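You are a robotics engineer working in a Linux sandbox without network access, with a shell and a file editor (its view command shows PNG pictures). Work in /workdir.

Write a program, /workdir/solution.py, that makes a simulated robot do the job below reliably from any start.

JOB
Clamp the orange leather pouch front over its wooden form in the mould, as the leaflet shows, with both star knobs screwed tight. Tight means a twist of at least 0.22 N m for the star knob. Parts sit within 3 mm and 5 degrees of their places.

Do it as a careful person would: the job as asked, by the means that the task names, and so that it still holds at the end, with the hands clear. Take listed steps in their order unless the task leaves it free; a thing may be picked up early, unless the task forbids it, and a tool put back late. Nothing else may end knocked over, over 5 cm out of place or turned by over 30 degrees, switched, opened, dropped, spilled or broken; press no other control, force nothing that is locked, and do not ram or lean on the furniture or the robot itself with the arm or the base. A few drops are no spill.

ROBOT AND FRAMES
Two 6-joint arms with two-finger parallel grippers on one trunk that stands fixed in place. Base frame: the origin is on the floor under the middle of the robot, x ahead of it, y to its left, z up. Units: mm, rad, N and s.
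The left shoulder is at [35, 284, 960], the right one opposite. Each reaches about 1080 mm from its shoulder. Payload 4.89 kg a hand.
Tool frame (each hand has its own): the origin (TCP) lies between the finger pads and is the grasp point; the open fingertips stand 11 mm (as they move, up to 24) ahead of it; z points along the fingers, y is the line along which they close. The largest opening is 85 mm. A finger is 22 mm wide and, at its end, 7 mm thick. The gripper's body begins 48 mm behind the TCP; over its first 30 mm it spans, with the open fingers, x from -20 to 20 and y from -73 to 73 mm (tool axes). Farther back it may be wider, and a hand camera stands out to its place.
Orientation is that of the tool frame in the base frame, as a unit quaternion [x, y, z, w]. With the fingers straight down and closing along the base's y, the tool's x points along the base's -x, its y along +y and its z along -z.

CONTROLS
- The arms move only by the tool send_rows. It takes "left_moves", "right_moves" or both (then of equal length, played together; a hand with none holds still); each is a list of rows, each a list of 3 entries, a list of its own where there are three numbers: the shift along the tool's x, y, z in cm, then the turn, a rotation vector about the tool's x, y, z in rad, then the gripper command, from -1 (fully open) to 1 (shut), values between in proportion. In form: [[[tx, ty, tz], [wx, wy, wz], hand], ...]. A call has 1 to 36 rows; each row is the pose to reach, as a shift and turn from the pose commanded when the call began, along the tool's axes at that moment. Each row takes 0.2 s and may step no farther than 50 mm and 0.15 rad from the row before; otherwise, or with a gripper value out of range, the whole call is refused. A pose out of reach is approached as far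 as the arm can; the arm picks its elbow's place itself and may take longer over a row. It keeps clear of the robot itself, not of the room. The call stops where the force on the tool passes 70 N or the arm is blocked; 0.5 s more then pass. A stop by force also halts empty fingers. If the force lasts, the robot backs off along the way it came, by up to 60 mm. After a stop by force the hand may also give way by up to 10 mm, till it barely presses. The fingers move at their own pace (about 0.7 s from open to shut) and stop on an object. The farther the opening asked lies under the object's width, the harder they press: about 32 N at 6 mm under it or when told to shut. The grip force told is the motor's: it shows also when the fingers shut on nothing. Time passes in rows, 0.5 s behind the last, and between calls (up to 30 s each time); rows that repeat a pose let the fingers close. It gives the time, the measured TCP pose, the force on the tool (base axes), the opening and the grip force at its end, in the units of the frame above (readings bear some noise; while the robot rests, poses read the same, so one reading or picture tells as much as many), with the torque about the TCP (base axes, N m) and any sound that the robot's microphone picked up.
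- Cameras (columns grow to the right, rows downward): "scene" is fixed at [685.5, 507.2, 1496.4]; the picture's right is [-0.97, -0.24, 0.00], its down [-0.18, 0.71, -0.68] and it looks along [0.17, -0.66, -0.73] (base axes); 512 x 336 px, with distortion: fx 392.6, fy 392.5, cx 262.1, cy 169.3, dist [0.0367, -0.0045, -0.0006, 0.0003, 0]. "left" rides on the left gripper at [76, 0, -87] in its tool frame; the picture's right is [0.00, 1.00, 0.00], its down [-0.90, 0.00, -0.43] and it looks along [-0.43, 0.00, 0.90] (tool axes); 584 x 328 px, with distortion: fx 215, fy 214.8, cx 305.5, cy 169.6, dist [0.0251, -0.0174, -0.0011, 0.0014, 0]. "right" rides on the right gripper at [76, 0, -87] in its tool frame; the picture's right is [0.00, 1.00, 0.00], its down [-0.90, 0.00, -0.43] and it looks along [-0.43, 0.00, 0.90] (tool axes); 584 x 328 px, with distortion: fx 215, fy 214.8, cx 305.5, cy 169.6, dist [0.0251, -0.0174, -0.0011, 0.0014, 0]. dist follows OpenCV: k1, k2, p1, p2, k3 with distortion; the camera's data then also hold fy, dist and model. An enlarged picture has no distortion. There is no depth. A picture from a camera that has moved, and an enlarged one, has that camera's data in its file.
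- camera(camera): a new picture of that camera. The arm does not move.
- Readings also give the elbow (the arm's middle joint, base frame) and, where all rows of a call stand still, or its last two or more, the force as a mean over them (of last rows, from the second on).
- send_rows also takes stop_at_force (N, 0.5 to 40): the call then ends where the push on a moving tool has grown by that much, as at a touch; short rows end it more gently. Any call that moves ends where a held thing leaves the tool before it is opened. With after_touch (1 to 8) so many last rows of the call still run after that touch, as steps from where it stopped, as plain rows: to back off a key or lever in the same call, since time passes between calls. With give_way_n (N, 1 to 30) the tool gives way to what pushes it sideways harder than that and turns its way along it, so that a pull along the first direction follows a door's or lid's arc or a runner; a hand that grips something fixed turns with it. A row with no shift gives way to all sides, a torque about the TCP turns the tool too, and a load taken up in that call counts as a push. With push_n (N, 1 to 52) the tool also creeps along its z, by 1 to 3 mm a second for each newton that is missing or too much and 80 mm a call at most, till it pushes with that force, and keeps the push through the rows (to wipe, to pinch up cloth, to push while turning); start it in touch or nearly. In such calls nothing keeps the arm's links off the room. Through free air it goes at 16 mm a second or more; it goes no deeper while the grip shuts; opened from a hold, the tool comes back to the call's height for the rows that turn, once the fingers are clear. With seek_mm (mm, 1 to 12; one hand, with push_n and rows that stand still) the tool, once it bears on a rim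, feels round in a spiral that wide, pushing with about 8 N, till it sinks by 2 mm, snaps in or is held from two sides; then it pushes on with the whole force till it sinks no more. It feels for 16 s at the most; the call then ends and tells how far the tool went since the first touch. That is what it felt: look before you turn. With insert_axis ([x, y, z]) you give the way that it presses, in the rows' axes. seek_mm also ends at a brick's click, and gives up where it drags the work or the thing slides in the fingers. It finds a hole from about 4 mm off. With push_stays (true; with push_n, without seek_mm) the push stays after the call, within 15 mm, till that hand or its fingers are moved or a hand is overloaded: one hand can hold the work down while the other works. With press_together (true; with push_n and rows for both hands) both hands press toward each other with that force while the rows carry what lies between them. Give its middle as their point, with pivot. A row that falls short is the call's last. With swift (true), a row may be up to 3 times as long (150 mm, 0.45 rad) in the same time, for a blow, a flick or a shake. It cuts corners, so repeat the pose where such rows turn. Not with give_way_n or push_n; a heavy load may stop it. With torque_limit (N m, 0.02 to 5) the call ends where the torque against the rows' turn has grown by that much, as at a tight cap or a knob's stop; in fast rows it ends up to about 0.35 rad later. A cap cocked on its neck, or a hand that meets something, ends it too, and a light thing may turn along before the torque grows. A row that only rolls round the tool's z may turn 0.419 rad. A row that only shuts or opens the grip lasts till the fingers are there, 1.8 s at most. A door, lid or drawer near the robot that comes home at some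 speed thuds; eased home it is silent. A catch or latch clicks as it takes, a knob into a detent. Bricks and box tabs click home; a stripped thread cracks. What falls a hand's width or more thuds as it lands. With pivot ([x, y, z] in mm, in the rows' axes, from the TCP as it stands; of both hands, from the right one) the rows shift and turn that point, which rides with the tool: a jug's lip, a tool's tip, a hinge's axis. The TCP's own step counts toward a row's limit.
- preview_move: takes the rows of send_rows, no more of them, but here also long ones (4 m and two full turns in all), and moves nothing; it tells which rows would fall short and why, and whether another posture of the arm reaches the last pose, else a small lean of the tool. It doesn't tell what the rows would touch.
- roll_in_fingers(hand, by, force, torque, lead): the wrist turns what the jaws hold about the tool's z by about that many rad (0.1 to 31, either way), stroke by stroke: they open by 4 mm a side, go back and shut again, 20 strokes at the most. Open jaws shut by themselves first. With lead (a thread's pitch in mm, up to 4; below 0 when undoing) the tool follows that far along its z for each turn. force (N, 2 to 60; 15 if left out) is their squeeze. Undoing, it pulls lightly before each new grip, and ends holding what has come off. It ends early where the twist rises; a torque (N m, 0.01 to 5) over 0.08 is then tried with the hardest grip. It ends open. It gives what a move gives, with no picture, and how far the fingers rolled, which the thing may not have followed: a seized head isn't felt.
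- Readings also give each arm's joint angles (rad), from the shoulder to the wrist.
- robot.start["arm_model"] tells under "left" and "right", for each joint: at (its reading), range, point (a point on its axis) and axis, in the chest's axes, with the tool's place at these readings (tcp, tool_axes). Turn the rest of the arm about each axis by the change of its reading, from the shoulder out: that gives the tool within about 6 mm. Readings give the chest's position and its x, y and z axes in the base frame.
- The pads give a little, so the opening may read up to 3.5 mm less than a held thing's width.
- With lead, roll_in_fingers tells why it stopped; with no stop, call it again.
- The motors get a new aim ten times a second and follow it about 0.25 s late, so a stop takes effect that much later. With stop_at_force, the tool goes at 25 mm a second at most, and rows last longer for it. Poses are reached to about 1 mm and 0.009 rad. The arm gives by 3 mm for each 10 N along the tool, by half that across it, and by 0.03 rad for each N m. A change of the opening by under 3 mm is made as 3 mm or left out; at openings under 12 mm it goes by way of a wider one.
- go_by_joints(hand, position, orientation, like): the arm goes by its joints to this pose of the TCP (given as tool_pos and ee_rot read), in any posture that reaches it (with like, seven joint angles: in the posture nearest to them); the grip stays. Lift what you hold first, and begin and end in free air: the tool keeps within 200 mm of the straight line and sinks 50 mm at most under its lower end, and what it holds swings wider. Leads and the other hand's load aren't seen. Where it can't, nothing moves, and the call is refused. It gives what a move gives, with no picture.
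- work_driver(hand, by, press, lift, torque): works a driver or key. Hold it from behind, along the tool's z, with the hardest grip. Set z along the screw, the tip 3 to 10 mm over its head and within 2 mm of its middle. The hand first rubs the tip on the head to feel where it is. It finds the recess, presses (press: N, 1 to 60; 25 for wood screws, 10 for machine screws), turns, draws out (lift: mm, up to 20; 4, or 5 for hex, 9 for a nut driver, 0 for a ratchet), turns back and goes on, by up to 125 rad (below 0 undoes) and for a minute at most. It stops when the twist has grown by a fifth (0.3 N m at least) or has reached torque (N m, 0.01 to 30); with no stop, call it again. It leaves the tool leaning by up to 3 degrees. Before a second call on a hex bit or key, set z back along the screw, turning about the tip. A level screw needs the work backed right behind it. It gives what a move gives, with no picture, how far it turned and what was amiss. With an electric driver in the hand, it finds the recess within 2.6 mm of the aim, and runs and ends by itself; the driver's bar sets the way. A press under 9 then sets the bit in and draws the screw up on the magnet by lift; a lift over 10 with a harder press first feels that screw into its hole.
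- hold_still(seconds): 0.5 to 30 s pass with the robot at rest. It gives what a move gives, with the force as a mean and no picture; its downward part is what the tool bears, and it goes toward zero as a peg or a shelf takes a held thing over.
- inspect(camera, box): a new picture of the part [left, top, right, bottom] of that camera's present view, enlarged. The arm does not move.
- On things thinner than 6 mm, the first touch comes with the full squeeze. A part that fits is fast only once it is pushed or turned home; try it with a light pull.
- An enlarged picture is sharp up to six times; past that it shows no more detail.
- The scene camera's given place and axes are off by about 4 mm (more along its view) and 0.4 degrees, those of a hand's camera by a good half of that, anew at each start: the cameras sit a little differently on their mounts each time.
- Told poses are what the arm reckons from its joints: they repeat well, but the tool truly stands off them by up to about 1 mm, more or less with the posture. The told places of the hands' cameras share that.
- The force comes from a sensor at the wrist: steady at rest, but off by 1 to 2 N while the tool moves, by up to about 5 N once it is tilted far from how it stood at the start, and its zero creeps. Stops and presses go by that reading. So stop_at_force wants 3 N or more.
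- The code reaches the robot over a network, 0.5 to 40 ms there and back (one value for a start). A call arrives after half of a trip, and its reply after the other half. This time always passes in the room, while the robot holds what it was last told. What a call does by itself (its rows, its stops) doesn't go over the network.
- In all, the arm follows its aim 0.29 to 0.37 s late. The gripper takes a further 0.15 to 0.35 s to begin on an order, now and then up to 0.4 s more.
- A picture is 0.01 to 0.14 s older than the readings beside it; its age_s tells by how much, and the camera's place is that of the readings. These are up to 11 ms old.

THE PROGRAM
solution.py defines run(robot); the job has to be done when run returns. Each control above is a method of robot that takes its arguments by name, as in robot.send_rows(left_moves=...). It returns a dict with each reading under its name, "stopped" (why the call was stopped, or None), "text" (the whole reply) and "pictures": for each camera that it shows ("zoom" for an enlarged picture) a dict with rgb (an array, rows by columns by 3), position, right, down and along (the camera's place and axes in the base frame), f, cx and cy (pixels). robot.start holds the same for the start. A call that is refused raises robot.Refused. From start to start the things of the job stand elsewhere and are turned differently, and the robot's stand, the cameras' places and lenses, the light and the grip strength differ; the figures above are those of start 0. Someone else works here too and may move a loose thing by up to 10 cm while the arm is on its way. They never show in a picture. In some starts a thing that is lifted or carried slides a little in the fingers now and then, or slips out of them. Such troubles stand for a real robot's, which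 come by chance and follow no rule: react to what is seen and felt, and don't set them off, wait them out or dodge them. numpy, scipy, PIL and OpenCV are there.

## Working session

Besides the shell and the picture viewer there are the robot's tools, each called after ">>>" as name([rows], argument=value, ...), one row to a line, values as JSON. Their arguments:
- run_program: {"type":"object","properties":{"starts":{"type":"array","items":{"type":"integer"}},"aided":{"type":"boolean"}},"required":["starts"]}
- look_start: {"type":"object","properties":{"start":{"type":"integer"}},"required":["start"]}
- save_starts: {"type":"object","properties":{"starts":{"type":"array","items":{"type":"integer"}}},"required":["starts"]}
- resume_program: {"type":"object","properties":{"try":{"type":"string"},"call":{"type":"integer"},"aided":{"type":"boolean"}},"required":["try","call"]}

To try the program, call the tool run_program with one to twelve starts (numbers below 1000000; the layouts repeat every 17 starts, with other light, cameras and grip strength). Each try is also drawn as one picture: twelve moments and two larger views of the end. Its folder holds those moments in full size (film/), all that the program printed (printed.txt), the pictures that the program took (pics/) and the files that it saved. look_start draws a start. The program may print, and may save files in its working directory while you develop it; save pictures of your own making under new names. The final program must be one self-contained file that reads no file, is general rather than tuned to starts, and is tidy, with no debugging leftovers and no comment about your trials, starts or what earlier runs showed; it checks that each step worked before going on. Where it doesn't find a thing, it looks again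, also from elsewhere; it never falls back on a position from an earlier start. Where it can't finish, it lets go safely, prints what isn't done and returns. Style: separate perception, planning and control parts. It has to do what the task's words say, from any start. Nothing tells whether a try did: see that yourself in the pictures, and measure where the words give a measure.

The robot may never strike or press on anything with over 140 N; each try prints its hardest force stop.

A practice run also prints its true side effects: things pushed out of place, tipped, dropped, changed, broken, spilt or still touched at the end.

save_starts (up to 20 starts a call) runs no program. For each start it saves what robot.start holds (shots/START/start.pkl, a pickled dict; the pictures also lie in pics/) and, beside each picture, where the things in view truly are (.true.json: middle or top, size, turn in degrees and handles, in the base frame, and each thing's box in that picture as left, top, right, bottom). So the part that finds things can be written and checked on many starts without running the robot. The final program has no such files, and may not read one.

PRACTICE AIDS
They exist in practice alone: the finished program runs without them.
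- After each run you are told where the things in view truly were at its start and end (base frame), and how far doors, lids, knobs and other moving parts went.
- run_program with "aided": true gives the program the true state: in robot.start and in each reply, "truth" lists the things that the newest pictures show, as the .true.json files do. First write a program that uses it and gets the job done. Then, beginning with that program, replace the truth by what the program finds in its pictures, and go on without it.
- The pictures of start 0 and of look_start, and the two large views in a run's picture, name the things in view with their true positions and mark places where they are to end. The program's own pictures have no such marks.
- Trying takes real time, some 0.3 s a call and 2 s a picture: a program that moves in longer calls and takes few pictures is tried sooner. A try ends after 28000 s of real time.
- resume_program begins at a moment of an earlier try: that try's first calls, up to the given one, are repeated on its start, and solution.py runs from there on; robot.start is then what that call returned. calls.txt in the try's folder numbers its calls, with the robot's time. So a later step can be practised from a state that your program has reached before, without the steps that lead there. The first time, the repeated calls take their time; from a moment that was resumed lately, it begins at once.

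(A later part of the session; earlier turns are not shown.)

```bash
cd /workdir && ls && wc -l src/*.py && cat src/5_job.py
```

```text
__pycache__
build.sh
dev
keep
pics
runs
shots
solution.py
src
start0
  427 src/1_parts.py
  394 src/2_perception.py
  289 src/3_planning.py
  144 src/4_control.py
  537 src/5_job.py
 1791 total


# ======================================================================================
# What lies where
# ======================================================================================

PART_COUNTS = {FRAME: 1, POUCH: 1, FORM: 1, KNOB: 2}
TRAVEL_HEIGHT = 115.0  # of the TCP over the mat while the hand is empty
CARRY_MARGIN = 16.0    # how far a carried part passes over the highest thing on the mat


@dataclass(eq=False)
class Thing:
    part: Part
    pose: np.ndarray


class Scene:
    """What has been seen of the mat, the mould and the parts."""

    def __init__(self):
        self.mat_z = self.mat = self.bare = self.base = None
        self.loose = []    # things that lie about
        self.mounted = []  # parts that sit in the mould, from the bottom up
        self.knobs = {}    # for each stud with a knob on it, the knob's pose on the base

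    def unmounted(self):
        return [part for part in SEATS if part not in self.mounted]

    def missing(self, part):
        in_mould = len(self.knobs) if part is KNOB else self.mounted.count(part)
        return PART_COUNTS[part] - in_mould - sum(thing.part is part for thing in self.loose)

    def is_complete(self):
        return not any(self.missing(part) for part in PART_COUNTS)

    def things(self, base, without=None):
        """All that is on the base or lies about, as (part, pose) pairs, with the base at this pose."""
        on_base = [*((STUD, stud) for stud in STUDS), *((part, SEATS[part]) for part in self.mounted),
                   *((KNOB, pose) for pose in self.knobs.values())]
        loose = [(thing.part, thing.pose) for thing in self.loose if thing is not without]
        return [(part, base @ pose) for part, pose in on_base] + loose

    def obstacles(self, without):
        (x, y), heading = far_edge(self.mat)
        fixed = [(LEAFLET, level(x, y, self.mat_z, heading)), (BASE, self.base), (PINS, self.base)]
        return fixed + self.things(self.base, without)

    def carry_z(self, without=None):
        return CARRY_MARGIN + max(height_range(*thing)[1] for thing in self.things(self.base, without))

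    def travel_z(self):
        return max(self.mat_z + TRAVEL_HEIGHT, self.carry_z() + 25)

    def is_known(self, part, pose):
        middle = apply(pose, part.middle)
        return any(other is part and np.linalg.norm(apply(there, part.middle) - middle) < 20
                   for other, there in self.things(self.base))

    def is_on_mould(self, thing):
        return lies_on_base(thing.part, thing.pose, self.base)

    def record(self, part, pose):
        """Note a part that has been seen: on a stud, in its seat or loose."""
        on_base = inverse(self.base) @ pose
        studs = [k for k, stud in enumerate(STUDS) if sits_on_stud(on_base, stud)]
        if part is KNOB and FRAME in self.mounted and studs:
            self.knobs[studs[0]] = levelled(on_base)
        elif part in self.unmounted()[:1] and sits_in_seat(part, pose, self.base):
            self.mounted.append(part)
        else:
            self.loose.append(Thing(part, pose))

    def locate_mould(self, view, guesses, span=6.0):
        """Measure the mould near one of the guesses; tells whether that worked.

        Once the frame hides the base, the mould is known by the frame.
        """
        framed = FRAME in self.mounted
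        part, seat = (FRAME, SEATS[FRAME]) if framed else (BASE, shift())
        for reach, freedom in ((span, LYING_FLAT), (2.5, LYING_ANYHOW if framed else LYING_FLAT)):
            covers = upper_solids(self.things(guesses[0]), guesses[0] @ seat, part)
            hidden = view.gripper | view.mask(covers, margin=reach / 2 + 0.5)
            fit = best_fit(view, part, [guess @ seat for guess in guesses], freedom, hidden, reach)
            guesses = [fit.pose @ inverse(seat)]
        x, y, z = guesses[0][:3, 3]
        if not is_convincing(view, part, fit, hidden) or (self.base is not None and abs(z - self.mat_z) > 8):
            return False
        if not framed:
            self.mat_z = z
        self.base = level(x, y, self.mat_z, yaw_of(fit.pose))
        return True


# ======================================================================================
# The job
# ======================================================================================

HOVER_HEIGHT = 54.0    # of a part's underside over the mat before it goes into the mould
THREAD_HEIGHT = 39.5   # of a knob's underside over the mat: below this it is on the thread,
CLAMP_HEIGHT = 36.5    # below this it can bear on the frame,
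SNUG_HEIGHT = 34.6     # and here it is just short of pressing on it
TIGHTENING_TORQUE, PROOF_TORQUE = 0.35, 0.45  # N m; 0.22 counts as tight
LIGHT_SQUEEZE, FIRM_SQUEEZE = 15.0, 40.0  # N
MAX_SETBACKS = 40


@dataclass
class Load:
    """A part in a hand."""

    arm: Arm
    part: Part
    width: float
    held: np.ndarray    # its pose in the tool frame
    origin: np.ndarray  # where it lay

    @property
    def pose(self):
        return self.arm.pose @ self.held


class Job:
    """Takes the leaflet's steps in their order, and each afresh where it goes wrong."""

    def __init__(self, robot):
        self.mishaps = (Setback, robot.Refused)
        self.arms = {side: Arm(robot, side) for side in OTHER_SIDE}
        self.scene = Scene()
        self.load = None
        self.tried = Counter()  # how often each way of handling a part has been tried in the present step
        # One knob tightened alone would rock the frame up at its other end: (stud, whether to tighten).
        self.screwing = [(0, False), (1, True), (0, True), (1, True)]

    # ---- getting about ----

    def rise(self, arm):
        if self.scene.base is not None:
            arm.rise_to(self.scene.travel_z())

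    def travel(self, arm, goal):
        self.rise(arm)
        arm.open_wide()
        arm.move(arm.reach.nearest(goal), speed=220.0, turn_speed=0.65)

    def go_over(self, arm, tool, extra_height=0.0):
        behind = tool @ shift(z=-50)
        self.travel(arm, raised(behind, max(self.scene.travel_z() + extra_height - behind[2, 3], 0.0)))

    def park(self, arm):
        goal = station(arm.side, *PARKING)
        if distance(arm.aim, goal) > 10:
            self.travel(arm, goal)

    def take_arm(self, side):
        self.park(self.arms[OTHER_SIDE[side]])
        return self.arms[side]

    # ---- looking ----

    def survey(self):
        """Look over the mat from one vantage after another till the mould and all parts are found."""
        scene, mould_found = self.scene, False
        scene.loose = []
        for vantage in VANTAGES:
            for arm in sorted(self.arms.values(), key=lambda arm: abs(arm.aim[1, 3])):
                self.travel(arm, station(arm.side, *vantage))
                arm.calibrate()
            views = {arm: arm.picture() for arm in self.arms.values()}
            if scene.base is None:
                scene.mat_z = find_mat_height(*views.values())
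                scene.mat = mat_outline(bare_mat(views.values(), scene.mat_z))
            if scene.mat is not None and not mould_found:
                mould_found = any(self.find_mould(arm, view) for arm, view in views.items())
            if scene.base is not None:
                scene.bare = bare_mat(views.values(), scene.mat_z)
                for part in filter(scene.missing, PART_COUNTS):
                    self.find_part(views, part)
                if scene.is_complete() and (mould_found or any(map(scene.is_on_mould, scene.loose))):
                    return
        if scene.base is None:
            raise Setback("the mould base is not to be seen")

    def find_part(self, views, part):
        """Search the views for the missing parts of one kind."""
        scene = self.scene
        sightings = [(100 * rank + flat_distance(guess, arm.pose), arm, guess) for arm, view in views.items()
                     for rank, guess in enumerate(spot(view, part, scene.mat_z, scene.mat, beyond=110)[:6])]
        for _, arm, guess in sorted(sightings, key=lambda sighting: sighting[0]):
            if scene.missing(part) and not scene.is_known(part, guess):
                pose = measure_lying(arm.picture_of(part, guess), part, guess, scene.mat_z)
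                if pose is not None and not scene.is_known(part, pose):
                    scene.record(part, pose)

    def find_mould(self, arm, view):
        """Search the view for the mould; tells whether it was found."""
        scene = self.scene
        part, seat, ignore = BASE, shift(), (WOOD, LEATHER)
        if FRAME in scene.mounted:
            part, seat, ignore = FRAME, SEATS[FRAME], (DARK,)
        for guess in spot(view, part, scene.mat_z + seat[2, 3], scene.mat, beyond=0, ignore=ignore)[:3]:
            guesses = turned_variants(BASE, guess @ inverse(seat))
            if scene.base is not None:
                guesses = [min(guesses, key=lambda pose: angle_between(pose, scene.base))]
            if scene.locate_mould(arm.picture_of(BASE, guesses[0]), guesses, span=9):
                return True
        return False

    def look_at_mould(self, arm, tool):
        """Measure the mould afresh from over this tool pose, and make sure of the part on top."""
        scene, before = self.scene, self.scene.base
        self.go_over(arm, tool, extra_height=20)
        view = arm.picture_of(BASE, before)
        found = scene.locate_mould(view, [before] if scene.mounted else turned_variants(BASE, before))
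        if not found and not self.find_mould(arm, arm.picture()):
            self.survey()
        if not found or angle_between(scene.base, before) > 0.1:
            raise Setback("the mould is no longer where it was")
        on_top = scene.mounted[-1] if scene.mounted else None
        if on_top in (FORM, POUCH) and not is_still_there(view, on_top, scene.base @ SEATS[on_top]):
            self.confirm_seat(view, scene.mounted.pop())

    def confirm_seat(self, view, part):
        scene = self.scene
        pose = measure_lying(view, part, scene.base @ SEATS[part], scene.mat_z, support=0.6)
        if pose is not None:
            scene.record(part, pose)
        if part not in scene.mounted:
            raise Setback(f"the {part.name} does not sit in its place")

    def look_at_thing(self, arm, thing):
        """Measure a loose thing afresh, and search round about if it has gone from its place."""
        part, before = thing.part, thing.pose
        pose = measure_lying(arm.picture_of(part, before), part, before, self.scene.mat_z)
        if pose is None:
            self.scene.loose.remove(thing)
            self.find_part({arm: arm.picture()}, part)
            raise Setback(f"the {part.name} is no longer where it was")
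        thing.pose = nearest_alike(part, pose, before)
        leeway = 4 if self.scene.is_on_mould(thing) else 12
        if distance(thing.pose, before) > leeway or angle_between(thing.pose, before) > 0.15:
            raise Setback(f"the {part.name} lies otherwise than it did")

    def see_in_hand(self, arm, part, expected):
        held = measure_held(arm.picture_of(part, arm.pose @ expected), part, expected)
        if held is None:
            raise Setback(f"the {part.name} is not to be seen in the fingers")
        return held

    # ---- carrying ----

    def choose(self, part, seats):
        """A loose part of this kind and its next transfer. What lies on the mould is put aside first."""
        scene, plans = self.scene, []
        things = [thing for thing in scene.loose if thing.part is part]
        if not things:
            raise Setback(f"the {part.name} is not to be seen")
        reaches = {side: arm.reach for side, arm in self.arms.items()}
        in_the_way = list(filter(scene.is_on_mould, things))
        for thing in in_the_way or things:
            obstacles, carry_z = scene.obstacles(thing), scene.carry_z(thing)
            planner = Planner(reaches, obstacles, scene.bare, scene.mat_z, carry_z, self.tried)
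            if transfer := planner.next_transfer(part, thing.pose, seats, least_stops=1 if in_the_way else 0):
                plans.append((thing, transfer))
        if not plans:
            scene.loose = [thing for thing in scene.loose if thing.part is not part]
            raise Setback(f"the {part.name} is out of reach")
        return min(plans, key=lambda plan: (not plan[1].into_mould, plan[1].cost))

    def reach_round(self, arm, part, tool, width):
        """Bring the open fingers down round a part that has just been measured."""
        arm.set_opening(width + JAW_MARGIN)
        arm.move(raised(tool, 32), speed=80.0)
        if arm.feel_towards(tool, force=8):
            if distance(arm.pose, tool) > 4:
                raise Setback(f"the fingers met something on the way down to the {part.name}")
            arm.move(raised(arm.aim, 1.5))

    def pick_up(self, arm, thing, grip):
        part = thing.part
        self.go_over(arm, thing.pose @ grip.pose)
        self.look_at_thing(arm, thing)
        self.reach_round(arm, part, thing.pose @ grip.pose, grip.width)
        pose = arm.pose @ self.see_in_hand(arm, part, inverse(arm.pose) @ thing.pose)
        error = (pose @ grip.pose)[:3, 3] - arm.pose[:3, 3]
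        if np.linalg.norm(error) > 9:
            raise Setback(f"the {part.name} is not between the fingers")
        if np.linalg.norm(error) > 2.5:
            arm.feel_towards(shift(*error) @ arm.aim, force=8)
        arm.set_opening(0)
        if not arm.holds(grip.width):
            raise Setback(f"the fingers did not get hold of the {part.name}")
        self.scene.loose.remove(thing)
        self.load = Load(arm, part, grip.width, inverse(arm.pose) @ pose, pose)
        if self.scene.is_on_mould(thing):
            self.ease_off_mould()
        self.lift()
        self.check_load()

    def ease_off_mould(self):
        """Raise the load gently, its lower end first, so that it does not bind on a stud."""
        load, arm = self.load, self.load.arm
        righted = righting(load.part, load.pose, 0.1) @ arm.aim
        if arm.feel_towards(righted, force=9) or arm.feel_towards(raised(righted, 30), force=9):
            self.set_down()
            raise Setback(f"the {load.part.name} is caught on the mould")

    def check_load(self):
        load = self.load
        if not load.arm.holds(load.width):
            raise Setback(f"the {load.part.name} slipped in the fingers")
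        load.held = self.see_in_hand(load.arm, load.part, load.held)

    def lift(self):
        load = self.load
        load.arm.rise_to(load.arm.aim[2, 3] + self.scene.carry_z() - height_range(load.part, load.pose)[0])

    def carry_over(self, goal):
        """Carry the load till it hangs over goal, clear of all that lies about."""
        load = self.load
        self.lift()
        load.arm.move(load.arm.reach.nearest(resting(load.part, goal, self.scene.carry_z()) @ inverse(load.held)))

    def let_go(self, margin=JAW_MARGIN):
        arm, self.load = self.load.arm, None
        arm.set_opening(arm.opening + margin + 1)

    def set_down(self):
        """Lower the load straight down till it bears on something, and let go of it."""
        load = self.load
        height = height_range(load.part, load.pose)[0] - self.scene.mat_z
        load.arm.feel_towards(raised(load.arm.aim, -height - MAT_THICKNESS - 6), force=5)
        self.scene.loose.append(Thing(load.part, load.pose))
        self.let_go()
        self.rise(load.arm)

    def fetch(self, part, seats):
        """Pick a part up for one of the seats, after any stops on the mat that it needs; gives that seat."""
        scene = self.scene
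        for _ in range(5):
            thing, transfer = self.choose(part, [scene.base @ seat for seat in seats])
            arm, grip = self.take_arm(transfer.side), transfer.grip
            self.tried[arm.side, grip] += 1
            if transfer.into_mould:
                seat = inverse(scene.base) @ transfer.goal
                self.look_at_mould(arm, transfer.goal @ grip.pose)
                self.pick_up(arm, thing, grip)
                return seat
            self.pick_up(arm, thing, grip)
            self.carry_over(transfer.goal)
            self.check_load()
            self.carry_over(transfer.goal)
            self.set_down()
        raise Setback(f"the {part.name} comes no nearer to the mould")

    # ---- assembling ----

    def lower_into_mould(self, seat, home, deep_enough):
        """Lower the load onto its seat till its underside is at height home or it bears on something.

        It has found its way in once it is below deep_enough; both heights count from the mat.
        """
        load, arm = self.load, self.load.arm

        def tool_at(height):
            return raised(self.scene.base @ seat, height - seat[2, 3]) @ inverse(load.held)

        def is_in():
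            return load.pose[2, 3] - self.scene.mat_z <= deep_enough

        for _ in range(2):
            arm.move(tool_at(HOVER_HEIGHT + 4), speed=60.0)
            self.check_load()
            arm.move(tool_at(HOVER_HEIGHT - 2), speed=60.0)
            arm.feel_towards(tool_at(home), force=6)
            if not is_in():
                arm.seek_down(force=10, radius=4)
            if is_in():
                return
            arm.rise_to(tool_at(HOVER_HEIGHT + 4)[2, 3])
        raise Setback(f"the {load.part.name} did not go in")

    def mount(self, part):
        seat = self.fetch(part, [SEATS[part]])
        arm = self.load.arm
        self.carry_over(self.scene.base @ seat)
        if part is FRAME:
            # The inner finger has no room beside the pouch, so the frame slides down its studs by itself.
            self.lower_into_mould(seat, home=STUD_TOP - 5, deep_enough=STUD_TOP - 2.5)
            self.let_go(margin=6)
        else:
            self.lower_into_mould(seat, home=BASE_TOP - 3, deep_enough=BASE_TOP + 4)
            self.let_go()
        self.go_over(arm, arm.aim, extra_height=20)
        self.confirm_seat(arm.picture_of(part, self.scene.base @ seat), part)

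    def aim_at_stud(self, seat):
        """The knob's seat, set right by where its stud stands; the frame has some play on the studs."""
        load, arm, base = self.load, self.load.arm, self.scene.base
        aside = shift(*(-19 * (base @ seat @ inverse(load.held))[:3, 0]))
        self.carry_over(aside @ base @ seat)
        arm.move(aside @ raised(base @ seat, HOVER_HEIGHT + 2 - seat[2, 3]) @ inverse(load.held), speed=60.0)
        guess = base @ shift(*seat[:2, 3])
        stud = measure_stud(arm.picture_of(STUD, guess, margin=8.0), guess, placed(KNOB, load.pose))
        if stud is None:
            raise Setback("the stud is not where it should be")
        return shift(*(inverse(guess) @ stud)[:2, 3]) @ seat

    def set_knob(self, stud):
        seat = self.fetch(KNOB, [STUDS[stud] @ level(0, 0, KNOB_SEAT, k * math.pi / 6) for k in range(12)])
        self.lower_into_mould(self.aim_at_stud(seat), home=KNOB_SEAT, deep_enough=STUD_TOP - 3)
        self.scene.knobs[stud] = levelled(inverse(self.scene.base) @ self.load.pose)
        self.let_go()

    def go_to_knob(self, stud):
        """Have a hand stand open round the knob on this stud; gives its arm."""
        scene = self.scene
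        tools = {arm: knob_grasp(scene.base @ scene.knobs[stud], arm.aim) for arm in self.arms.values()}
        for arm, tool in tools.items():
            if distance(arm.aim, tool) < 20:
                return arm
        arm = self.take_arm(min(tools, key=lambda arm: arm.reach.posture(tools[arm]).stretch).side)
        self.look_at_mould(arm, tools[arm])
        guess = scene.base @ scene.knobs.pop(stud)
        pose = measure_lying(arm.picture_of(KNOB, guess), KNOB, guess, scene.mat_z)
        if pose is not None:
            scene.record(KNOB, pose)
        if stud not in scene.knobs:
            raise Setback("the star knob is not on its stud")
        self.reach_round(arm, KNOB, knob_grasp(scene.base @ scene.knobs[stud], arm.aim), KNOB.grip_width)
        return arm

    def centre_on_knob(self, arm, stud):
        """Bring the open hand in line with the knob between its fingers; gives the knob's height."""
        scene = self.scene
        expected = scene.base @ scene.knobs[stud]
        held = measure_turned_knob(arm.picture_of(KNOB, expected), inverse(arm.pose) @ expected)
        if held is None:
            raise Setback("the star knob is not to be seen in the fingers")
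        pose = levelled(arm.pose @ held @ shift(z=KNOB_HEAD)) @ shift(z=-KNOB_HEAD)
        scene.knobs[stud] = inverse(scene.base) @ pose
        goal = knob_grasp(pose, arm.aim)
        if flat_distance(arm.pose, goal) > 0.9 or distance(arm.pose, goal) > 2 or angle_between(arm.pose, goal) > 0.025:
            arm.move(goal, speed=60.0)
        return pose[2, 3] - scene.mat_z

    def screw_knob(self, stud, tighten):
        """Run a knob down its stud till it is snug, or screw it tight."""
        scene, arm = self.scene, self.go_to_knob(stud)
        height, tight = self.centre_on_knob(arm, stud), False
        for _ in range(7):
            is_down, is_snug = height < CLAMP_HEIGHT, height < SNUG_HEIGHT + 1
            if tight and not is_down:
                arm.screw(-THREAD_PITCH, FIRM_SQUEEZE, TIGHTENING_TORQUE)
                raise Setback("the star knob jams before it is down")
            if tight:
                self.nip_up(arm, stud)
            if tight or (is_snug and not tighten):
                self.screwing.pop(0)
                return
            if is_down and tighten:
                tight = arm.screw(2 * THREAD_PITCH, FIRM_SQUEEZE, TIGHTENING_TORQUE)
            else:
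                tight = arm.screw(height - SNUG_HEIGHT, LIGHT_SQUEEZE, TIGHTENING_TORQUE)
            before, height = height, self.centre_on_knob(arm, stud)
            if not tight and height > max(THREAD_HEIGHT, before - 1):
                scene.loose.append(Thing(KNOB, scene.base @ scene.knobs.pop(stud)))
                raise Setback("the star knob does not take its thread")
        raise Setback("the star knob does not get tight")

    def nip_up(self, arm, stud):
        """Twist a knob slowly till it is seen to turn no farther, since a quick stroke may end on a mere jolt."""
        for _ in range(6):
            before = self.scene.knobs[stud]
            arm.twist(PROOF_TORQUE)
            self.centre_on_knob(arm, stud)
            if angle_between(nearest_alike(KNOB, self.scene.knobs[stud], before), before) < 0.008:
                return
        raise Setback("the star knob keeps on turning")

    # ---- the whole ----

    def next_step(self):
        if self.scene.unmounted():
            return partial(self.mount, self.scene.unmounted()[0])
        if not self.screwing:
            return None
        stud, tighten = self.screwing[0]
        return partial(self.screw_knob, stud, tighten) if stud in self.scene.knobs else partial(self.set_knob, stud)

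    def clear_hands(self):
        """Leave both hands open, empty and clear of the work; a part in a hand goes back to where it lay."""
        if load := self.load:
            load.arm.set_opening(0)
            if load.arm.grips_something():
                with contextlib.suppress(*self.mishaps):
                    self.carry_over(load.origin)
            if load.arm.grips_something():
                self.set_down()
            self.load = None
        for arm in self.arms.values():
            if arm.jaws > 0.99:
                arm.set_opening(arm.opening + 10)
            self.rise(arm)

    def carry_out(self):
        for _ in range(MAX_SETBACKS):
            try:
                self.clear_hands()
                if not self.scene.is_complete():
                    self.survey()
                while step := self.next_step():
                    step()
                    self.tried.clear()
                return
            except self.mishaps as setback:
                print(f"Setback: {setback}.")

    def withdraw(self):
        for step in (self.clear_hands, *(partial(self.park, arm) for arm in self.arms.values())):
            with contextlib.suppress(*self.mishaps):
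                step()

    def undone(self):
        loose_knobs = len({stud for stud, _ in self.screwing})
        return ([f"the {part.name} is not in the mould" for part in self.scene.unmounted()]
                + [f"{loose_knobs} of the 2 star knobs not screwed tight"] * bool(loose_knobs))


def run(robot):
    job = Job(robot)
    job.carry_out()
    job.withdraw()
    if job.undone():
        print(f"Not done: {'; '.join(job.undone())}.")
    else:
        print("Done: the pouch front is clamped over its form and both star knobs are tight.")
```

```bash
cd /workdir && cat src/1_parts.py src/4_*.py
```

```text
"""Clamp a moulded leather pouch front over its wooden form, as the leaflet shows.

The form goes onto the two pins of the mould base, the pouch front over the form, the clamp
frame onto the two studs, and a star knob is screwed tight on each stud.

Lengths are in mm and angles in rad; a pose is a 4 x 4 matrix in the robot's base frame.
"""
import contextlib
import itertools
import math
from collections import Counter, namedtuple
from dataclasses import dataclass, field, replace
from functools import cache, cached_property, partial

import cv2
import numpy as np
from scipy.spatial import ConvexHull
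from scipy.spatial.transform import Rotation

# ======================================================================================
# Geometry
# ======================================================================================


def make_pose(position, rotation):
    pose = np.eye(4)
    pose[:3, :3], pose[:3, 3] = rotation, position
    return pose


def shift(x=0.0, y=0.0, z=0.0):
    return make_pose((x, y, z), np.eye(3))


def turn(x=0.0, y=0.0, z=0.0):
    """The pose turned by a rotation vector."""
    return make_pose(0.0, cv2.Rodrigues(np.array([x, y, z], float))[0])


def level(x, y, z, yaw):
    return shift(x, y, z) @ turn(z=yaw)


def inverse(pose):
    return make_pose(-pose[:3, :3].T @ pose[:3, 3], pose[:3, :3].T)


def apply(pose, points):
    return np.asarray(points, float) @ pose[:3, :3].T + pose[:3, 3]


def raised(pose, height):
    return shift(z=height) @ pose


def levelled(pose):
    return level(*pose[:3, 3], yaw_of(pose))


def yaw_of(pose):
    return math.atan2(pose[1, 0], pose[0, 0])


def tilt_of(pose):
    return math.acos(np.clip(pose[2, 2], -1.0, 1.0))


def rotation_of(pose):
    return Rotation.from_matrix(pose[:3, :3]).as_rotvec()


def distance(a, b):
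    return float(np.linalg.norm(a[:3, 3] - b[:3, 3]))


def flat_distance(a, b):
    return float(np.linalg.norm(a[:2, 3] - b[:2, 3]))


def angle_between(a, b):
    return float(np.linalg.norm(rotation_of(inverse(a) @ b)))


def unit(vectors):
    return vectors / (np.linalg.norm(vectors, axis=-1, keepdims=True) + 1e-12)


def wrap(angle):
    return (angle + math.pi) % math.tau - math.pi


HALF_TURN = turn(z=math.pi)
POINTING_DOWN = turn(y=math.pi)

# ======================================================================================
# Shapes of the parts and of the gripper
#
# A part's own frame lies in the middle of its underside, with x towards its round end.
# ======================================================================================

HIDDEN, OTHER, MAT, METAL, WOOD, LEATHER, DARK = range(7)

MAT_THICKNESS = 12.0
BASE_TOP = 18.0
FRAME_SEAT = 21.0
KNOB_SEAT = 33.5
KNOB_HEAD = 20.0
BOSS_WIDTH = 18.2
PIN_TOP = 34.0
PIN_XS = (24.0, -28.0)
STUD_TOP = 47.0
STUD_X = 88.0
THREAD_PITCH = 1.25
FULL_OPENING = 85.0


def rounded_outline(length, width, back_radius, front_radius, spacing=3.0):
    """Points and outward normals round a rectangle with rounded corners."""
    radii = (front_radius, back_radius, back_radius, front_radius)
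    signs = ((1, 1), (-1, 1), (-1, -1), (1, -1))
    centres = [np.multiply(s, (length / 2 - r, width / 2 - r)) for s, r in zip(signs, radii)]
    points, normals = [], []

    def steps(extent):
        count = round(extent / spacing)
        return (np.arange(count) + 0.5) / max(count, 1)

    for k, radius in enumerate(radii):
        for angle in (k + steps(radius * math.pi / 2)) * math.pi / 2:
            normals.append(np.array([math.cos(angle), math.sin(angle)]))
            points.append(centres[k] + radius * normals[-1])
        normal = np.array([math.cos((k + 1) * math.pi / 2), math.sin((k + 1) * math.pi / 2)])
        first, last = centres[k] + radius * normal, centres[(k + 1) % 4] + radii[(k + 1) % 4] * normal
        for share in steps(np.linalg.norm(last - first)):
            points.append(first + share * (last - first))
            normals.append(normal)
    return np.array(points), np.array(normals)


def circle_outline(x, diameter, count=20):
    angles = np.arange(count) * math.tau / count
    normals = np.c_[np.cos(angles), np.sin(angles)]
    return (x, 0.0) + normals * diameter / 2, normals


def star_outline(radius, depth, lobes=6, count=72):
    angles = np.arange(count) * math.tau / count
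    outward, along = np.c_[np.cos(angles), np.sin(angles)], np.c_[-np.sin(angles), np.cos(angles)]
    radii = (radius - depth * np.cos(lobes * angles))[:, None]
    slopes = (depth * lobes * np.sin(lobes * angles))[:, None]
    return radii * outward, unit(radii * outward - slopes * along)


def extruded(outline, profile):
    """Corner points of a solid whose outline is set out by profile: (offset, height) pairs."""
    points, normals = outline
    return np.vstack([np.c_[points + offset * normals, np.full(len(points), z)] for offset, z in profile])


def block(xs, ys, zs):
    return np.array(list(itertools.product(xs, ys, zs)), float)


class Rim:
    """An edge that a camera sees: the outermost line of a wall that runs round an outline."""

    def __init__(self, outline, profile, printed=False, underside=False):
        self.points, self.normals = outline
        self.profile = np.array(profile, float)
        self.printed = printed
        self.facing = -1 if underside else 1

    def seen_from(self, eye):
        """Points and tangents of the edge for an eye at this place in the part's frame."""
        offsets, heights = self.profile.T
        if self.facing * unit(eye - (0, 0, heights[-1]))[2] < 0.2:
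            return np.empty((0, 3)), np.empty((0, 3))
        outward = ((self.points - eye[:2]) * self.normals).sum(1)[:, None] + offsets
        outermost = np.argmax(outward / np.maximum(eye[2] - heights, 1.0), axis=1)
        points = np.c_[self.points + self.normals * offsets[outermost, None], heights[outermost]]
        return points, np.c_[-self.normals[:, 1], self.normals[:, 0], np.zeros(len(points))]


class Ridges:
    """Straight edges, each given by its two ends, that look alike from every place."""

    printed = False

    def __init__(self, segments, spacing=1.5):
        runs = [np.linspace(a, b, max(6, round(math.dist(a, b) / spacing))) for a, b in segments]
        self.points = np.vstack(runs)
        self.tangents = np.vstack([np.tile(unit(run[-1] - run[0]), (len(run), 1)) for run in runs])

    def seen_from(self, eye):
        return self.points, self.tangents


class Silhouette:
    """The outline, from any side, of a compact body; it is given by points on its surface round a hub."""

    printed = False
    SECTORS = 72

    def __init__(self, surface, hub):
        self.surface, self.hub = surface, np.array(hub, float)

    def seen_from(self, eye):
        sight, rays = unit(self.hub - eye), self.surface - eye
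        across = unit(np.cross(sight, np.eye(3)[np.abs(sight).argmin()]))
        flat = (rays @ across + 1j * (rays @ np.cross(sight, across))) / (rays @ sight)
        sectors = np.floor(np.angle(flat) / math.tau * self.SECTORS)
        order = np.lexsort((np.abs(flat), sectors))
        points = self.surface[order[np.r_[np.diff(sectors[order]) != 0, True]]]
        return points, unit(np.roll(points, -1, axis=0) - np.roll(points, 1, axis=0))


class Post:
    """The outline of an upright round rod with a chamfered top."""

    printed = False

    def __init__(self, radius, bottom, top):
        self.radius, self.heights = radius, np.linspace(bottom, top - 1, 10)
        self.top = Rim(circle_outline(0, 2 * radius, 40), [(0, top - 1), (-1, top)])

    def seen_from(self, eye):
        towards = unit(eye[:2])
        points, tangents = self.top.seen_from(eye)
        far = self.top.normals @ towards < 0
        sides = [(*(sign * self.radius * towards[::-1] * (1, -1)), z) for sign in (1, -1) for z in self.heights]
        return np.vstack([points[far], sides]), np.vstack([tangents[far], np.tile((0, 0, 1), (len(sides), 1))])


@dataclass(eq=False)
class Part:
    name: str
    colour: int
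    rims: list              # the edges that the cameras measure
    solids: list            # corner points of the convex pieces that it is made of
    symmetry: int = 1       # how many times it looks the same in a full turn
    grip_width: float = 0.0
    tip_height: float = 0.0  # of the fingertips over its underside while it is held
    grip_places: list = field(default_factory=list)  # (x, y, cost) of the middle of the fingers

    @cached_property
    def corners(self):
        points = np.vstack(self.solids)
        return points[ConvexHull(points).vertices]

    @cached_property
    def faces(self):
        return [np.unique(ConvexHull(solid).equations.round(4), axis=0) for solid in self.solids]

    @cached_property
    def size(self):
        return np.ptp(self.corners, axis=0)

    @cached_property
    def middle(self):
        return (self.corners.min(0) + self.corners.max(0)) / 2


def _base():
    return Part("mould base", METAL,
                rims=[Rim(rounded_outline(220, 110.1, 0.1, 0.1, 5), [(0, BASE_TOP - 0.8)]),
                      Rim(rounded_outline(101.6, 47.5, 7.9, 23.75, 2.5), [(0, BASE_TOP)], printed=True)],
                solids=[block((-110, 110), (-55, 55), (0, BASE_TOP))])


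def _stud():
    return Part("stud", METAL, rims=[Post(4, STUD_TOP - 9, STUD_TOP)],
                solids=[extruded(circle_outline(0, 8, 8), [(0, BASE_TOP), (0, STUD_TOP)])])


def _pins():
    """The room that the fingers leave to the two pins for the form."""
    return Part("pins", METAL, rims=[],
                solids=[extruded(circle_outline(x, 11, 8), [(0, BASE_TOP), (0, PIN_TOP)]) for x in PIN_XS])


def _form():
    outline, profile = rounded_outline(100, 46, 7.2, 23), [(0, 0), (-1.6, 18.6), (-5.8, 24)]
    holes = [circle_outline(x, diameter) for x, diameter in zip(PIN_XS, (6.6, 8.6))]
    return Part("form", WOOD,
                rims=[Rim(outline, profile), *(Rim(hole, [(0, 24)]) for hole in holes)],
                solids=[extruded(rounded_outline(100, 46, 7.2, 23, 6), profile)],
                grip_width=45, tip_height=5.5, grip_places=[(0, 0, 0), (-15, 0, 0.6), (12, 0, 0.6)])


def _pouch():
    flange, dome = [(0, 0), (0, 2.4)], [(-12.4, 2.4), (-14.2, 19.5), (-16.8, 23.2), (-20.6, 27.8)]
    coarse = rounded_outline(132.2, 78.2, 23.4, 39.1, 7)
    return Part("pouch front", LEATHER,
                rims=[Rim(rounded_outline(132.2, 78.2, 23.4, 39.1), flange[1:] + dome[1:])],
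                solids=[extruded(coarse, flange), extruded(coarse, dome)],
                grip_width=53, tip_height=6.5, grip_places=[(0, 0, 0), (-18, 0, 0.6), (14, 0, 0.6)])


def _frame():
    top, thick = [(0, 12)], (0, 12)
    fillets = [np.array([(x, side * y, z) for x, y in ((55, 28), (39, 28), (55, 12)) for z in thick], float)
               for side in (1, -1)]
    return Part("clamp frame", WOOD,
                rims=[Rim(rounded_outline(210, 100, 6.3, 6.3, 4), top),
                      Rim(rounded_outline(110.1, 56.2, 12.3, 28.1), top),
                      Rim(circle_outline(STUD_X, 9.4), top), Rim(circle_outline(-STUD_X, 9.4), top)],
                solids=[block((-105, 105), (28, 50), thick), block((-105, 105), (-50, -28), thick),
                        block((55, 105), (-50, 50), thick), block((-105, -55), (-50, 50), thick), *fillets],
                grip_width=22, tip_height=1.5,
                grip_places=[(x, y, cost) for x, cost in ((0, 0), (-28, 1.0)) for y in (39, -39)])


def _knob():
    head = extruded(star_outline(17.9, 1.5, count=216), [*((0, z) for z in range(14, 23)), (-0.9, 24.1), (-3.1, 25)])
    boss = extruded(circle_outline(0, BOSS_WIDTH, 108), [(0, z) for z in range(14)])
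    return Part("star knob", DARK,
                rims=[Silhouette(np.vstack([head, boss]), hub=(0, 0, 16)), Rim(circle_outline(0, 8.5, 14), [(0, 25)]),
                      Rim(circle_outline(0, 8.3, 12), [(0, 0)], underside=True),
                      Rim(circle_outline(0, BOSS_WIDTH), [(0, 0)], underside=True)],
                solids=[extruded(circle_outline(0, 37.6, 18), [(0, 14), (0, 23), (-2, 25)]),
                        extruded(circle_outline(0, BOSS_WIDTH, 12), [(0, 0), (0, 14)])],
                symmetry=6, grip_width=37, tip_height=13, grip_places=[(0, 0, 0)])


def _leaflet():
    """The room that the leaflet's stand may take up; x leads away from the mat's far edge."""
    wedge = [(x, y, z) for y in (-370, 370) for x, z in ((22, -MAT_THICKNESS), (156, 253), (230, -MAT_THICKNESS))]
    return Part("leaflet", OTHER, rims=[], solids=[np.array(wedge, float)])


def _open_pads():
    """Edges of the two finger pads, fully open, in the tool frame."""
    edges = [((11, 49.3, -22), (11, 49.3, 2)), ((11, 44.15, -22), (11, 44.15, 2)),
             ((-11, 42.7, -18), (-11, 42.7, 2)), ((10.5, 44.8, 8), (10.5, 48.3, 8)),
             ((11, 45, -26.95), (11, 48.5, -26.95)), ((-4, 42.6, 10.4), (4, 42.6, 10.4))]
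    both = [np.multiply(edge, (1, side, 1)) for edge in edges for side in (1, -1)]
    return Part("finger pads", DARK, rims=[Ridges(both)], solids=[block((-11, 11), (-50, 50), (-27, 11))])


BASE, STUD, FORM, POUCH, FRAME, KNOB = _base(), _stud(), _form(), _pouch(), _frame(), _knob()
PINS, LEAFLET, OPEN_PADS = _pins(), _leaflet(), _open_pads()
STUDS = (shift(x=STUD_X), shift(x=-STUD_X))
SEATS = {FORM: shift(z=BASE_TOP), POUCH: shift(z=BASE_TOP), FRAME: shift(z=FRAME_SEAT)}


def tip_reach(opening):
    """How far the fingertips stand ahead of the TCP: they swing on links 56.8 mm long."""
    return math.sqrt(56.8 ** 2 - (opening / 2 - 5.44) ** 2) - 32.03


def finger_solids(opening):
    """Convex pieces of both fingers and the palm in the tool frame, from the tips back."""
    y, z = opening / 2, tip_reach(opening)
    sections = [(11, [(y, z), (y + 7.5, z), (y, z - 39), (y + 7.5, z - 39)]),
                (8, [(y + 5, z - 11), (y + 12, z - 13), (y + 15, z - 40), (y + 5, z - 40)]),
                (14, [(y + 3, z - 38), (y + 17, z - 37), (y + 28, z - 49), (y + 28, z - 58), (y, z - 58)]),
                (20, [(y + 1, z - 50), (y + 14, z - 50), (6, -85), (20, -85)]),
                (10, [(y + 20, z - 46), (y + 31, z - 47), (y + 37, z - 57), (45, -90), (20, -90)]),
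                (30, [(0, -56), (34, -56), (0, -80), (34, -80)])]
    return [np.array([(x, side * y, z) for y, z in section for x in (half, -half)], float)
            for half, section in sections for side in (1, -1)]


def hand_solids(opening):
    """Convex pieces of the whole hand in the tool frame: fingers, palm, wrist and camera."""
    wrist, camera = block((-58, 45), (-45, 45), (-290, -80)), block((30, 105), (-25, 25), (-125, -68))
    return [*finger_solids(opening), wrist, camera]


def placed(part, pose):
    """The part's convex pieces at this pose."""
    return [apply(pose, solid) for solid in part.solids]


def height_range(part, pose):
    heights = apply(pose, part.corners)[:, 2]
    return heights.min(), heights.max()


def resting(part, pose, floor):
    """The pose, raised or lowered till the part rests on a level floor."""
    return raised(pose, floor - height_range(part, pose)[0])


def righting(part, pose, angle):
    """The motion that lessens the part's tilt by up to angle, its low end going straight up and no point down."""
    low = part.corners[apply(pose, part.corners)[:, 2].argmin()]
    pivot = shift(*apply(pose, (*low[:2], part.middle[2])))
    motion = pivot @ turn(*unit(np.cross(pose[:3, 2], (0, 0, 1))) * min(tilt_of(pose), angle)) @ inverse(pivot)
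    return raised(motion, (apply(pose, part.corners) - apply(motion @ pose, part.corners))[:, 2].max())


def is_toppled(part, pose):
    return part is KNOB and tilt_of(pose) > 0.5


def footprint(part, pose):
    return cv2.convexHull(apply(pose, part.corners)[:, :2].astype(np.float32))


def lies_on_base(part, pose, base):
    overlap, _ = cv2.intersectConvexConvex(footprint(part, pose), footprint(BASE, base))
    return overlap > 300


def sits_in_seat(part, pose, base):
    off = inverse(base @ SEATS[part]) @ pose
    heights = apply(off, block((-0.5, 0.5), (-0.5, 0.5), (0,)) * part.size)[:, 2]
    return np.linalg.norm(off[:2, 3]) < 4.5 and abs(yaw_of(off)) < 0.05 and -7 < heights.min() <= heights.max() < 4


def sits_on_stud(pose, stud):
    off = inverse(stud) @ pose
    return np.linalg.norm(off[:2, 3]) < 8 and KNOB_SEAT - 3 < off[2, 3] < STUD_TOP - 3 and tilt_of(off) < 0.15


def upper_solids(things, pose, part):
    """The pieces of things, (part, pose) pairs, as far as they stand above the top of the part at pose."""
    top = height_range(part, pose)[1]
    solids = [solid for other, there in things if other is not part for solid in placed(other, there)]
    return [np.c_[solid[:, :2], np.maximum(solid[:, 2], top)] for solid in solids if solid[:, 2].max() > top + 1]


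def nearest_alike(part, pose, reference):
    """Of the poses in which the part looks as it does at pose, the one nearest to the reference."""
    alike = [pose @ turn(z=k * math.tau / part.symmetry) for k in range(part.symmetry)]
    return min(alike, key=lambda other: angle_between(other, reference))

# ======================================================================================
# Control
# ======================================================================================


class Setback(Exception):
    """A step did not work out; it can be tried afresh."""


class Arm:
    """One arm with its gripper and its camera."""

    MAX_ROWS = 34
    MAX_SCREW_ANGLE = 31.0
    TWIST_ANGLE = 0.52

    def __init__(self, robot, side):
        self.robot, self.side = robot, side
        start = robot.start
        self._read(start)
        self.aim = self.pose
        self.jaws = -1.0
        chest = make_pose(start["chest position"], np.transpose(start["chest axes"]))
        self.reach = Reach(side, start["arm_model"][side], chest, self.pose)
        self.lens = start["pictures"][side]
        self.told_mount = inverse(self.pose) @ camera_pose(self.lens)
        self.mount = self.told_mount

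    def _read(self, reply):
        side = self.side
        self.pose = make_pose(reply[f"{side}_tool_pos"], Rotation.from_quat(reply[f"{side}_ee_rot"]).as_matrix())
        self.opening = reply[f"{side}_finger_gap"]
        self.force = np.array(reply[f"{side}_ft_force"])
        self.torque = np.array(reply[f"{side}_wrist_torque"])
        self.stopped = reply["stopped"]

    def _send(self, poses, **options):
        """Play the poses as rows. After a stop the arm's aim is where it has got to."""
        steps = [inverse(self.aim) @ pose for pose in poses]
        rows = [[(step[:3, 3] / 10).tolist(), rotation_of(step).tolist(), self.jaws] for step in steps]
        self._read(self.robot.send_rows(**{f"{self.side}_moves": rows}, **options))
        self.aim = self.pose if self.stopped or "push_n" in options else poses[-1]
        if self.stopped and "left the tool" in self.stopped and self.jaws > 0.99:
            raise Setback("the part slipped out of the fingers")

    def move(self, goal, speed=180.0, turn_speed=0.45):
        """Go to goal through free air, easing in and out."""
        pose_at, angle = self.reach.path(self.aim, goal)
        length = distance(self.aim, goal)
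        rows = max(length / speed, angle / turn_speed) / 0.2
        legs = max(1, math.ceil(max(rows / (self.MAX_ROWS - 4), angle / 3.0)))
        count = math.ceil(rows / legs) + 2
        ramp = np.minimum(np.minimum(np.arange(count) + 1, count - np.arange(count)), 2.0)
        for leg in range(legs):
            shares = (leg + np.r_[np.cumsum(ramp) / ramp.sum(), 1.0]) / legs
            self._send([pose_at(share) for share in shares])
            if self.stopped:
                raise Setback(f"the {self.side} hand was stopped on its way")
        if distance(self.pose, goal) > 10 or angle_between(self.pose, goal) > 0.06:
            self.aim = self.pose
            raise Setback(f"the {self.side} hand fell short of its pose")
        if length > 50:
            # Rows count from the robot's own aim, which readings show only through the joints' scatter.
            self.aim = self.reach.path(goal, self.pose)[0](0.25)

    def feel_towards(self, goal, force):
        """Go slowly towards goal; tells whether the tool met something on the way."""
        start, way = self.aim, goal[:3, 3] - self.aim[:3, 3]
        pose_at, angle = self.reach.path(start, goal)
        count = min(max(1, math.ceil(distance(start, goal) / 3), math.ceil(angle / 0.015)), self.MAX_ROWS)
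        self._send([pose_at((k + 1) / count) for k in range(count)], stop_at_force=force)
        if self.stopped and "on the row's line" in self.stopped:
            self.aim = pose_at((self.pose[:3, 3] - start[:3, 3]) @ way / (way @ way + 1e-9))
        return bool(self.stopped)

    def seek_down(self, force, radius):
        """Feel round in a spiral for the way down, then push on."""
        down = (self.aim[:3, :3].T @ (0, 0, -1)).tolist()
        self._send([self.aim] * 4, push_n=force, seek_mm=radius, insert_axis=down)

    def set_opening(self, opening):
        self.jaws = float(np.clip(1 - 2 * opening / FULL_OPENING, -1, 1))
        self._send([self.aim] * 2)

    def open_wide(self):
        if self.jaws > -1:
            self.set_opening(FULL_OPENING)

    def grips_something(self):
        return self.jaws > 0.99 and self.opening > 6

    def holds(self, width):
        return self.grips_something() and abs(self.opening - width) < 4.5

    def rise_to(self, z):
        if self.aim[2, 3] < z - 1:
            self.move(self.reach.nearest(raised(self.aim, z - self.aim[2, 3])), speed=120.0)

    def screw(self, depth, squeeze, torque):
        """Turn what is between the jaws so far down its thread; tells whether the torque was reached."""
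        angle = min(depth / THREAD_PITCH * math.tau, self.MAX_SCREW_ANGLE)
        self._read(self.robot.roll_in_fingers(hand=self.side, by=angle, force=squeeze, torque=torque,
                                              lead=math.copysign(THREAD_PITCH, angle)))
        tight = "torque asked for" in (self.stopped or "")
        self.aim, self.jaws = self.pose, 1 - 2 * self.opening / FULL_OPENING
        if self.opening < KNOB.grip_width + 8:
            self.set_opening(KNOB.grip_width + JAW_MARGIN)
        return tight

    def twist(self, torque):
        """Turn what is between the jaws on slowly, up to this torque or till they slide round it, and let go."""
        angles = np.linspace(0, self.TWIST_ANGLE, self.MAX_ROWS + 1)[1:]
        room = self.reach.room_to_roll(self.aim)
        if room < self.TWIST_ANGLE:
            self.move(self.aim @ turn(z=room - self.TWIST_ANGLE))
        self.set_opening(0)
        self._send([self.aim @ turn(z=angle) for angle in angles], torque_limit=torque)
        self.set_opening(KNOB.grip_width + JAW_MARGIN)

    def picture(self, points=None, margin=12.0):
        """The camera's whole view, or the view enlarged round points with a margin in mm."""
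        limits = np.array(self.lens["rgb"].shape[1::-1])
        low, high = np.zeros(2), limits
        if points is not None:
            local = apply(inverse(self.pose @ self.mount), points)
            depth = np.maximum(local[:, 2:], 20.0)
            pixels = (self.lens["cx"], self.lens["cy"]) + self.lens["f"] * local[:, :2] / depth
            border = self.lens["f"] * margin / depth
            low = np.clip((pixels - border).min(0), 0, limits - limits // 6)
            high = np.clip((pixels + border).max(0), low + limits // 6, limits)
        shot = self.robot.inspect(camera=self.side, box=[int(v) for v in (*low, *high)])["pictures"]["zoom"]
        tool = camera_pose(shot) @ inverse(self.told_mount)
        return View(shot, tool @ self.mount, tool, self.opening)

    def picture_of(self, part, pose, margin=18.0):
        return self.picture(apply(pose, part.corners), margin)

    def calibrate(self):
        """Find the camera's true place on the hand, unless that is known. The jaws must be fully open."""
        if self.mount is self.told_mount:
            mount = measure_mount(self.picture_of(OPEN_PADS, self.pose, margin=8.0))
            self.mount = self.mount if mount is None else mount
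```

```bash
cd /workdir && cat dev/ed.py build.sh && grep -n "screw_knob\|nip_up\|screwing\|twist" dev/harness.py dev/*.py | head -40; cat dev/heights.py
```

```text
P1,P2,P3,P4,P5=[f'/workdir/src/{n}.py' for n in('1_parts','2_perception','3_planning','4_control','5_job')]
H='/workdir/dev/harness.py'
def sub(p,a,b,c=1):
    s=open(p).read(); assert a in s,(p,a); open(p,'w').write(s.replace(a,b) if c==0 else s.replace(a,b,c))
def cut(p,a,b,new):
    s=open(p).read(); i=s.index(a); j=s.index(b,i) if b else len(s); open(p,'w').write(s[:i]+new+s[j:])
#!/bin/bash
# usage: build.sh            -> final program
#        build.sh dev [x.py] -> with the development harness (and an optional experiment)
cd /workdir
cat src/[1-5]_*.py > solution.py
if [ "$1" = dev ]; then cat dev/harness.py $2 >> solution.py; fi
python3 -m py_compile solution.py && echo built $(wc -l < solution.py) lines
dev/harness.py:81:_wrap(Arm, 'twist', lambda r, arm, *a: '  twisted')
dev/exp_drops.py:6:    _init(self, robot); self.screwing = [(0, False), (1, False)]
dev/exp_fast.py:5:    _init(self, robot); self.screwing = [(0, False), (1, False)]
dev/exp_frame.py:5:    _init(self, robot); self.screwing = []
dev/exp_twist.py:3:def _twist(self):
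dev/exp_twist.py:32:Job.carry_out = _twist
dev/exp_twist2.py:3:def _twist(self):
dev/exp_twist2.py:33:Job.carry_out = _twist
dev/harness.py:81:_wrap(Arm, 'twist', lambda r, arm, *a: '  twisted')
import pickle,glob,sys,numpy as np
rows=[]
for d in [d for p in sys.argv[1:] for d in sorted(glob.glob(f'/workdir/runs/{p}_*'))]:
    try: R=pickle.load(open(d+'/rec.pkl','rb'))
    except Exception: continue
    base=None; H={0:[],1:[]}
    for tag,k,cam,tool,things in R['views']:
        if tag=='mould' and things[1][1] is not None: base=things[1][1]
        if tag=='knob' and things[1][1] is not None:
            p=np.linalg.inv(base)@things[1][1]; H[int(p[0,3]<0)].append((R['log'][k][1].get('camera','?')[0],p[2,3]))
    if H[0] and H[1]:
        rows.append((H[0][-1][1],H[1][-1][1]))
        if '-v' in sys.argv: print(d[-12:],*[' '.join('%s%.1f'%h for h in H[s])+' |' for s in (0,1)])
A=np.array(rows); print(len(A),A.min(0),A.max(0),A.mean(0),np.percentile(A,[2,10,50,90,98]))
```

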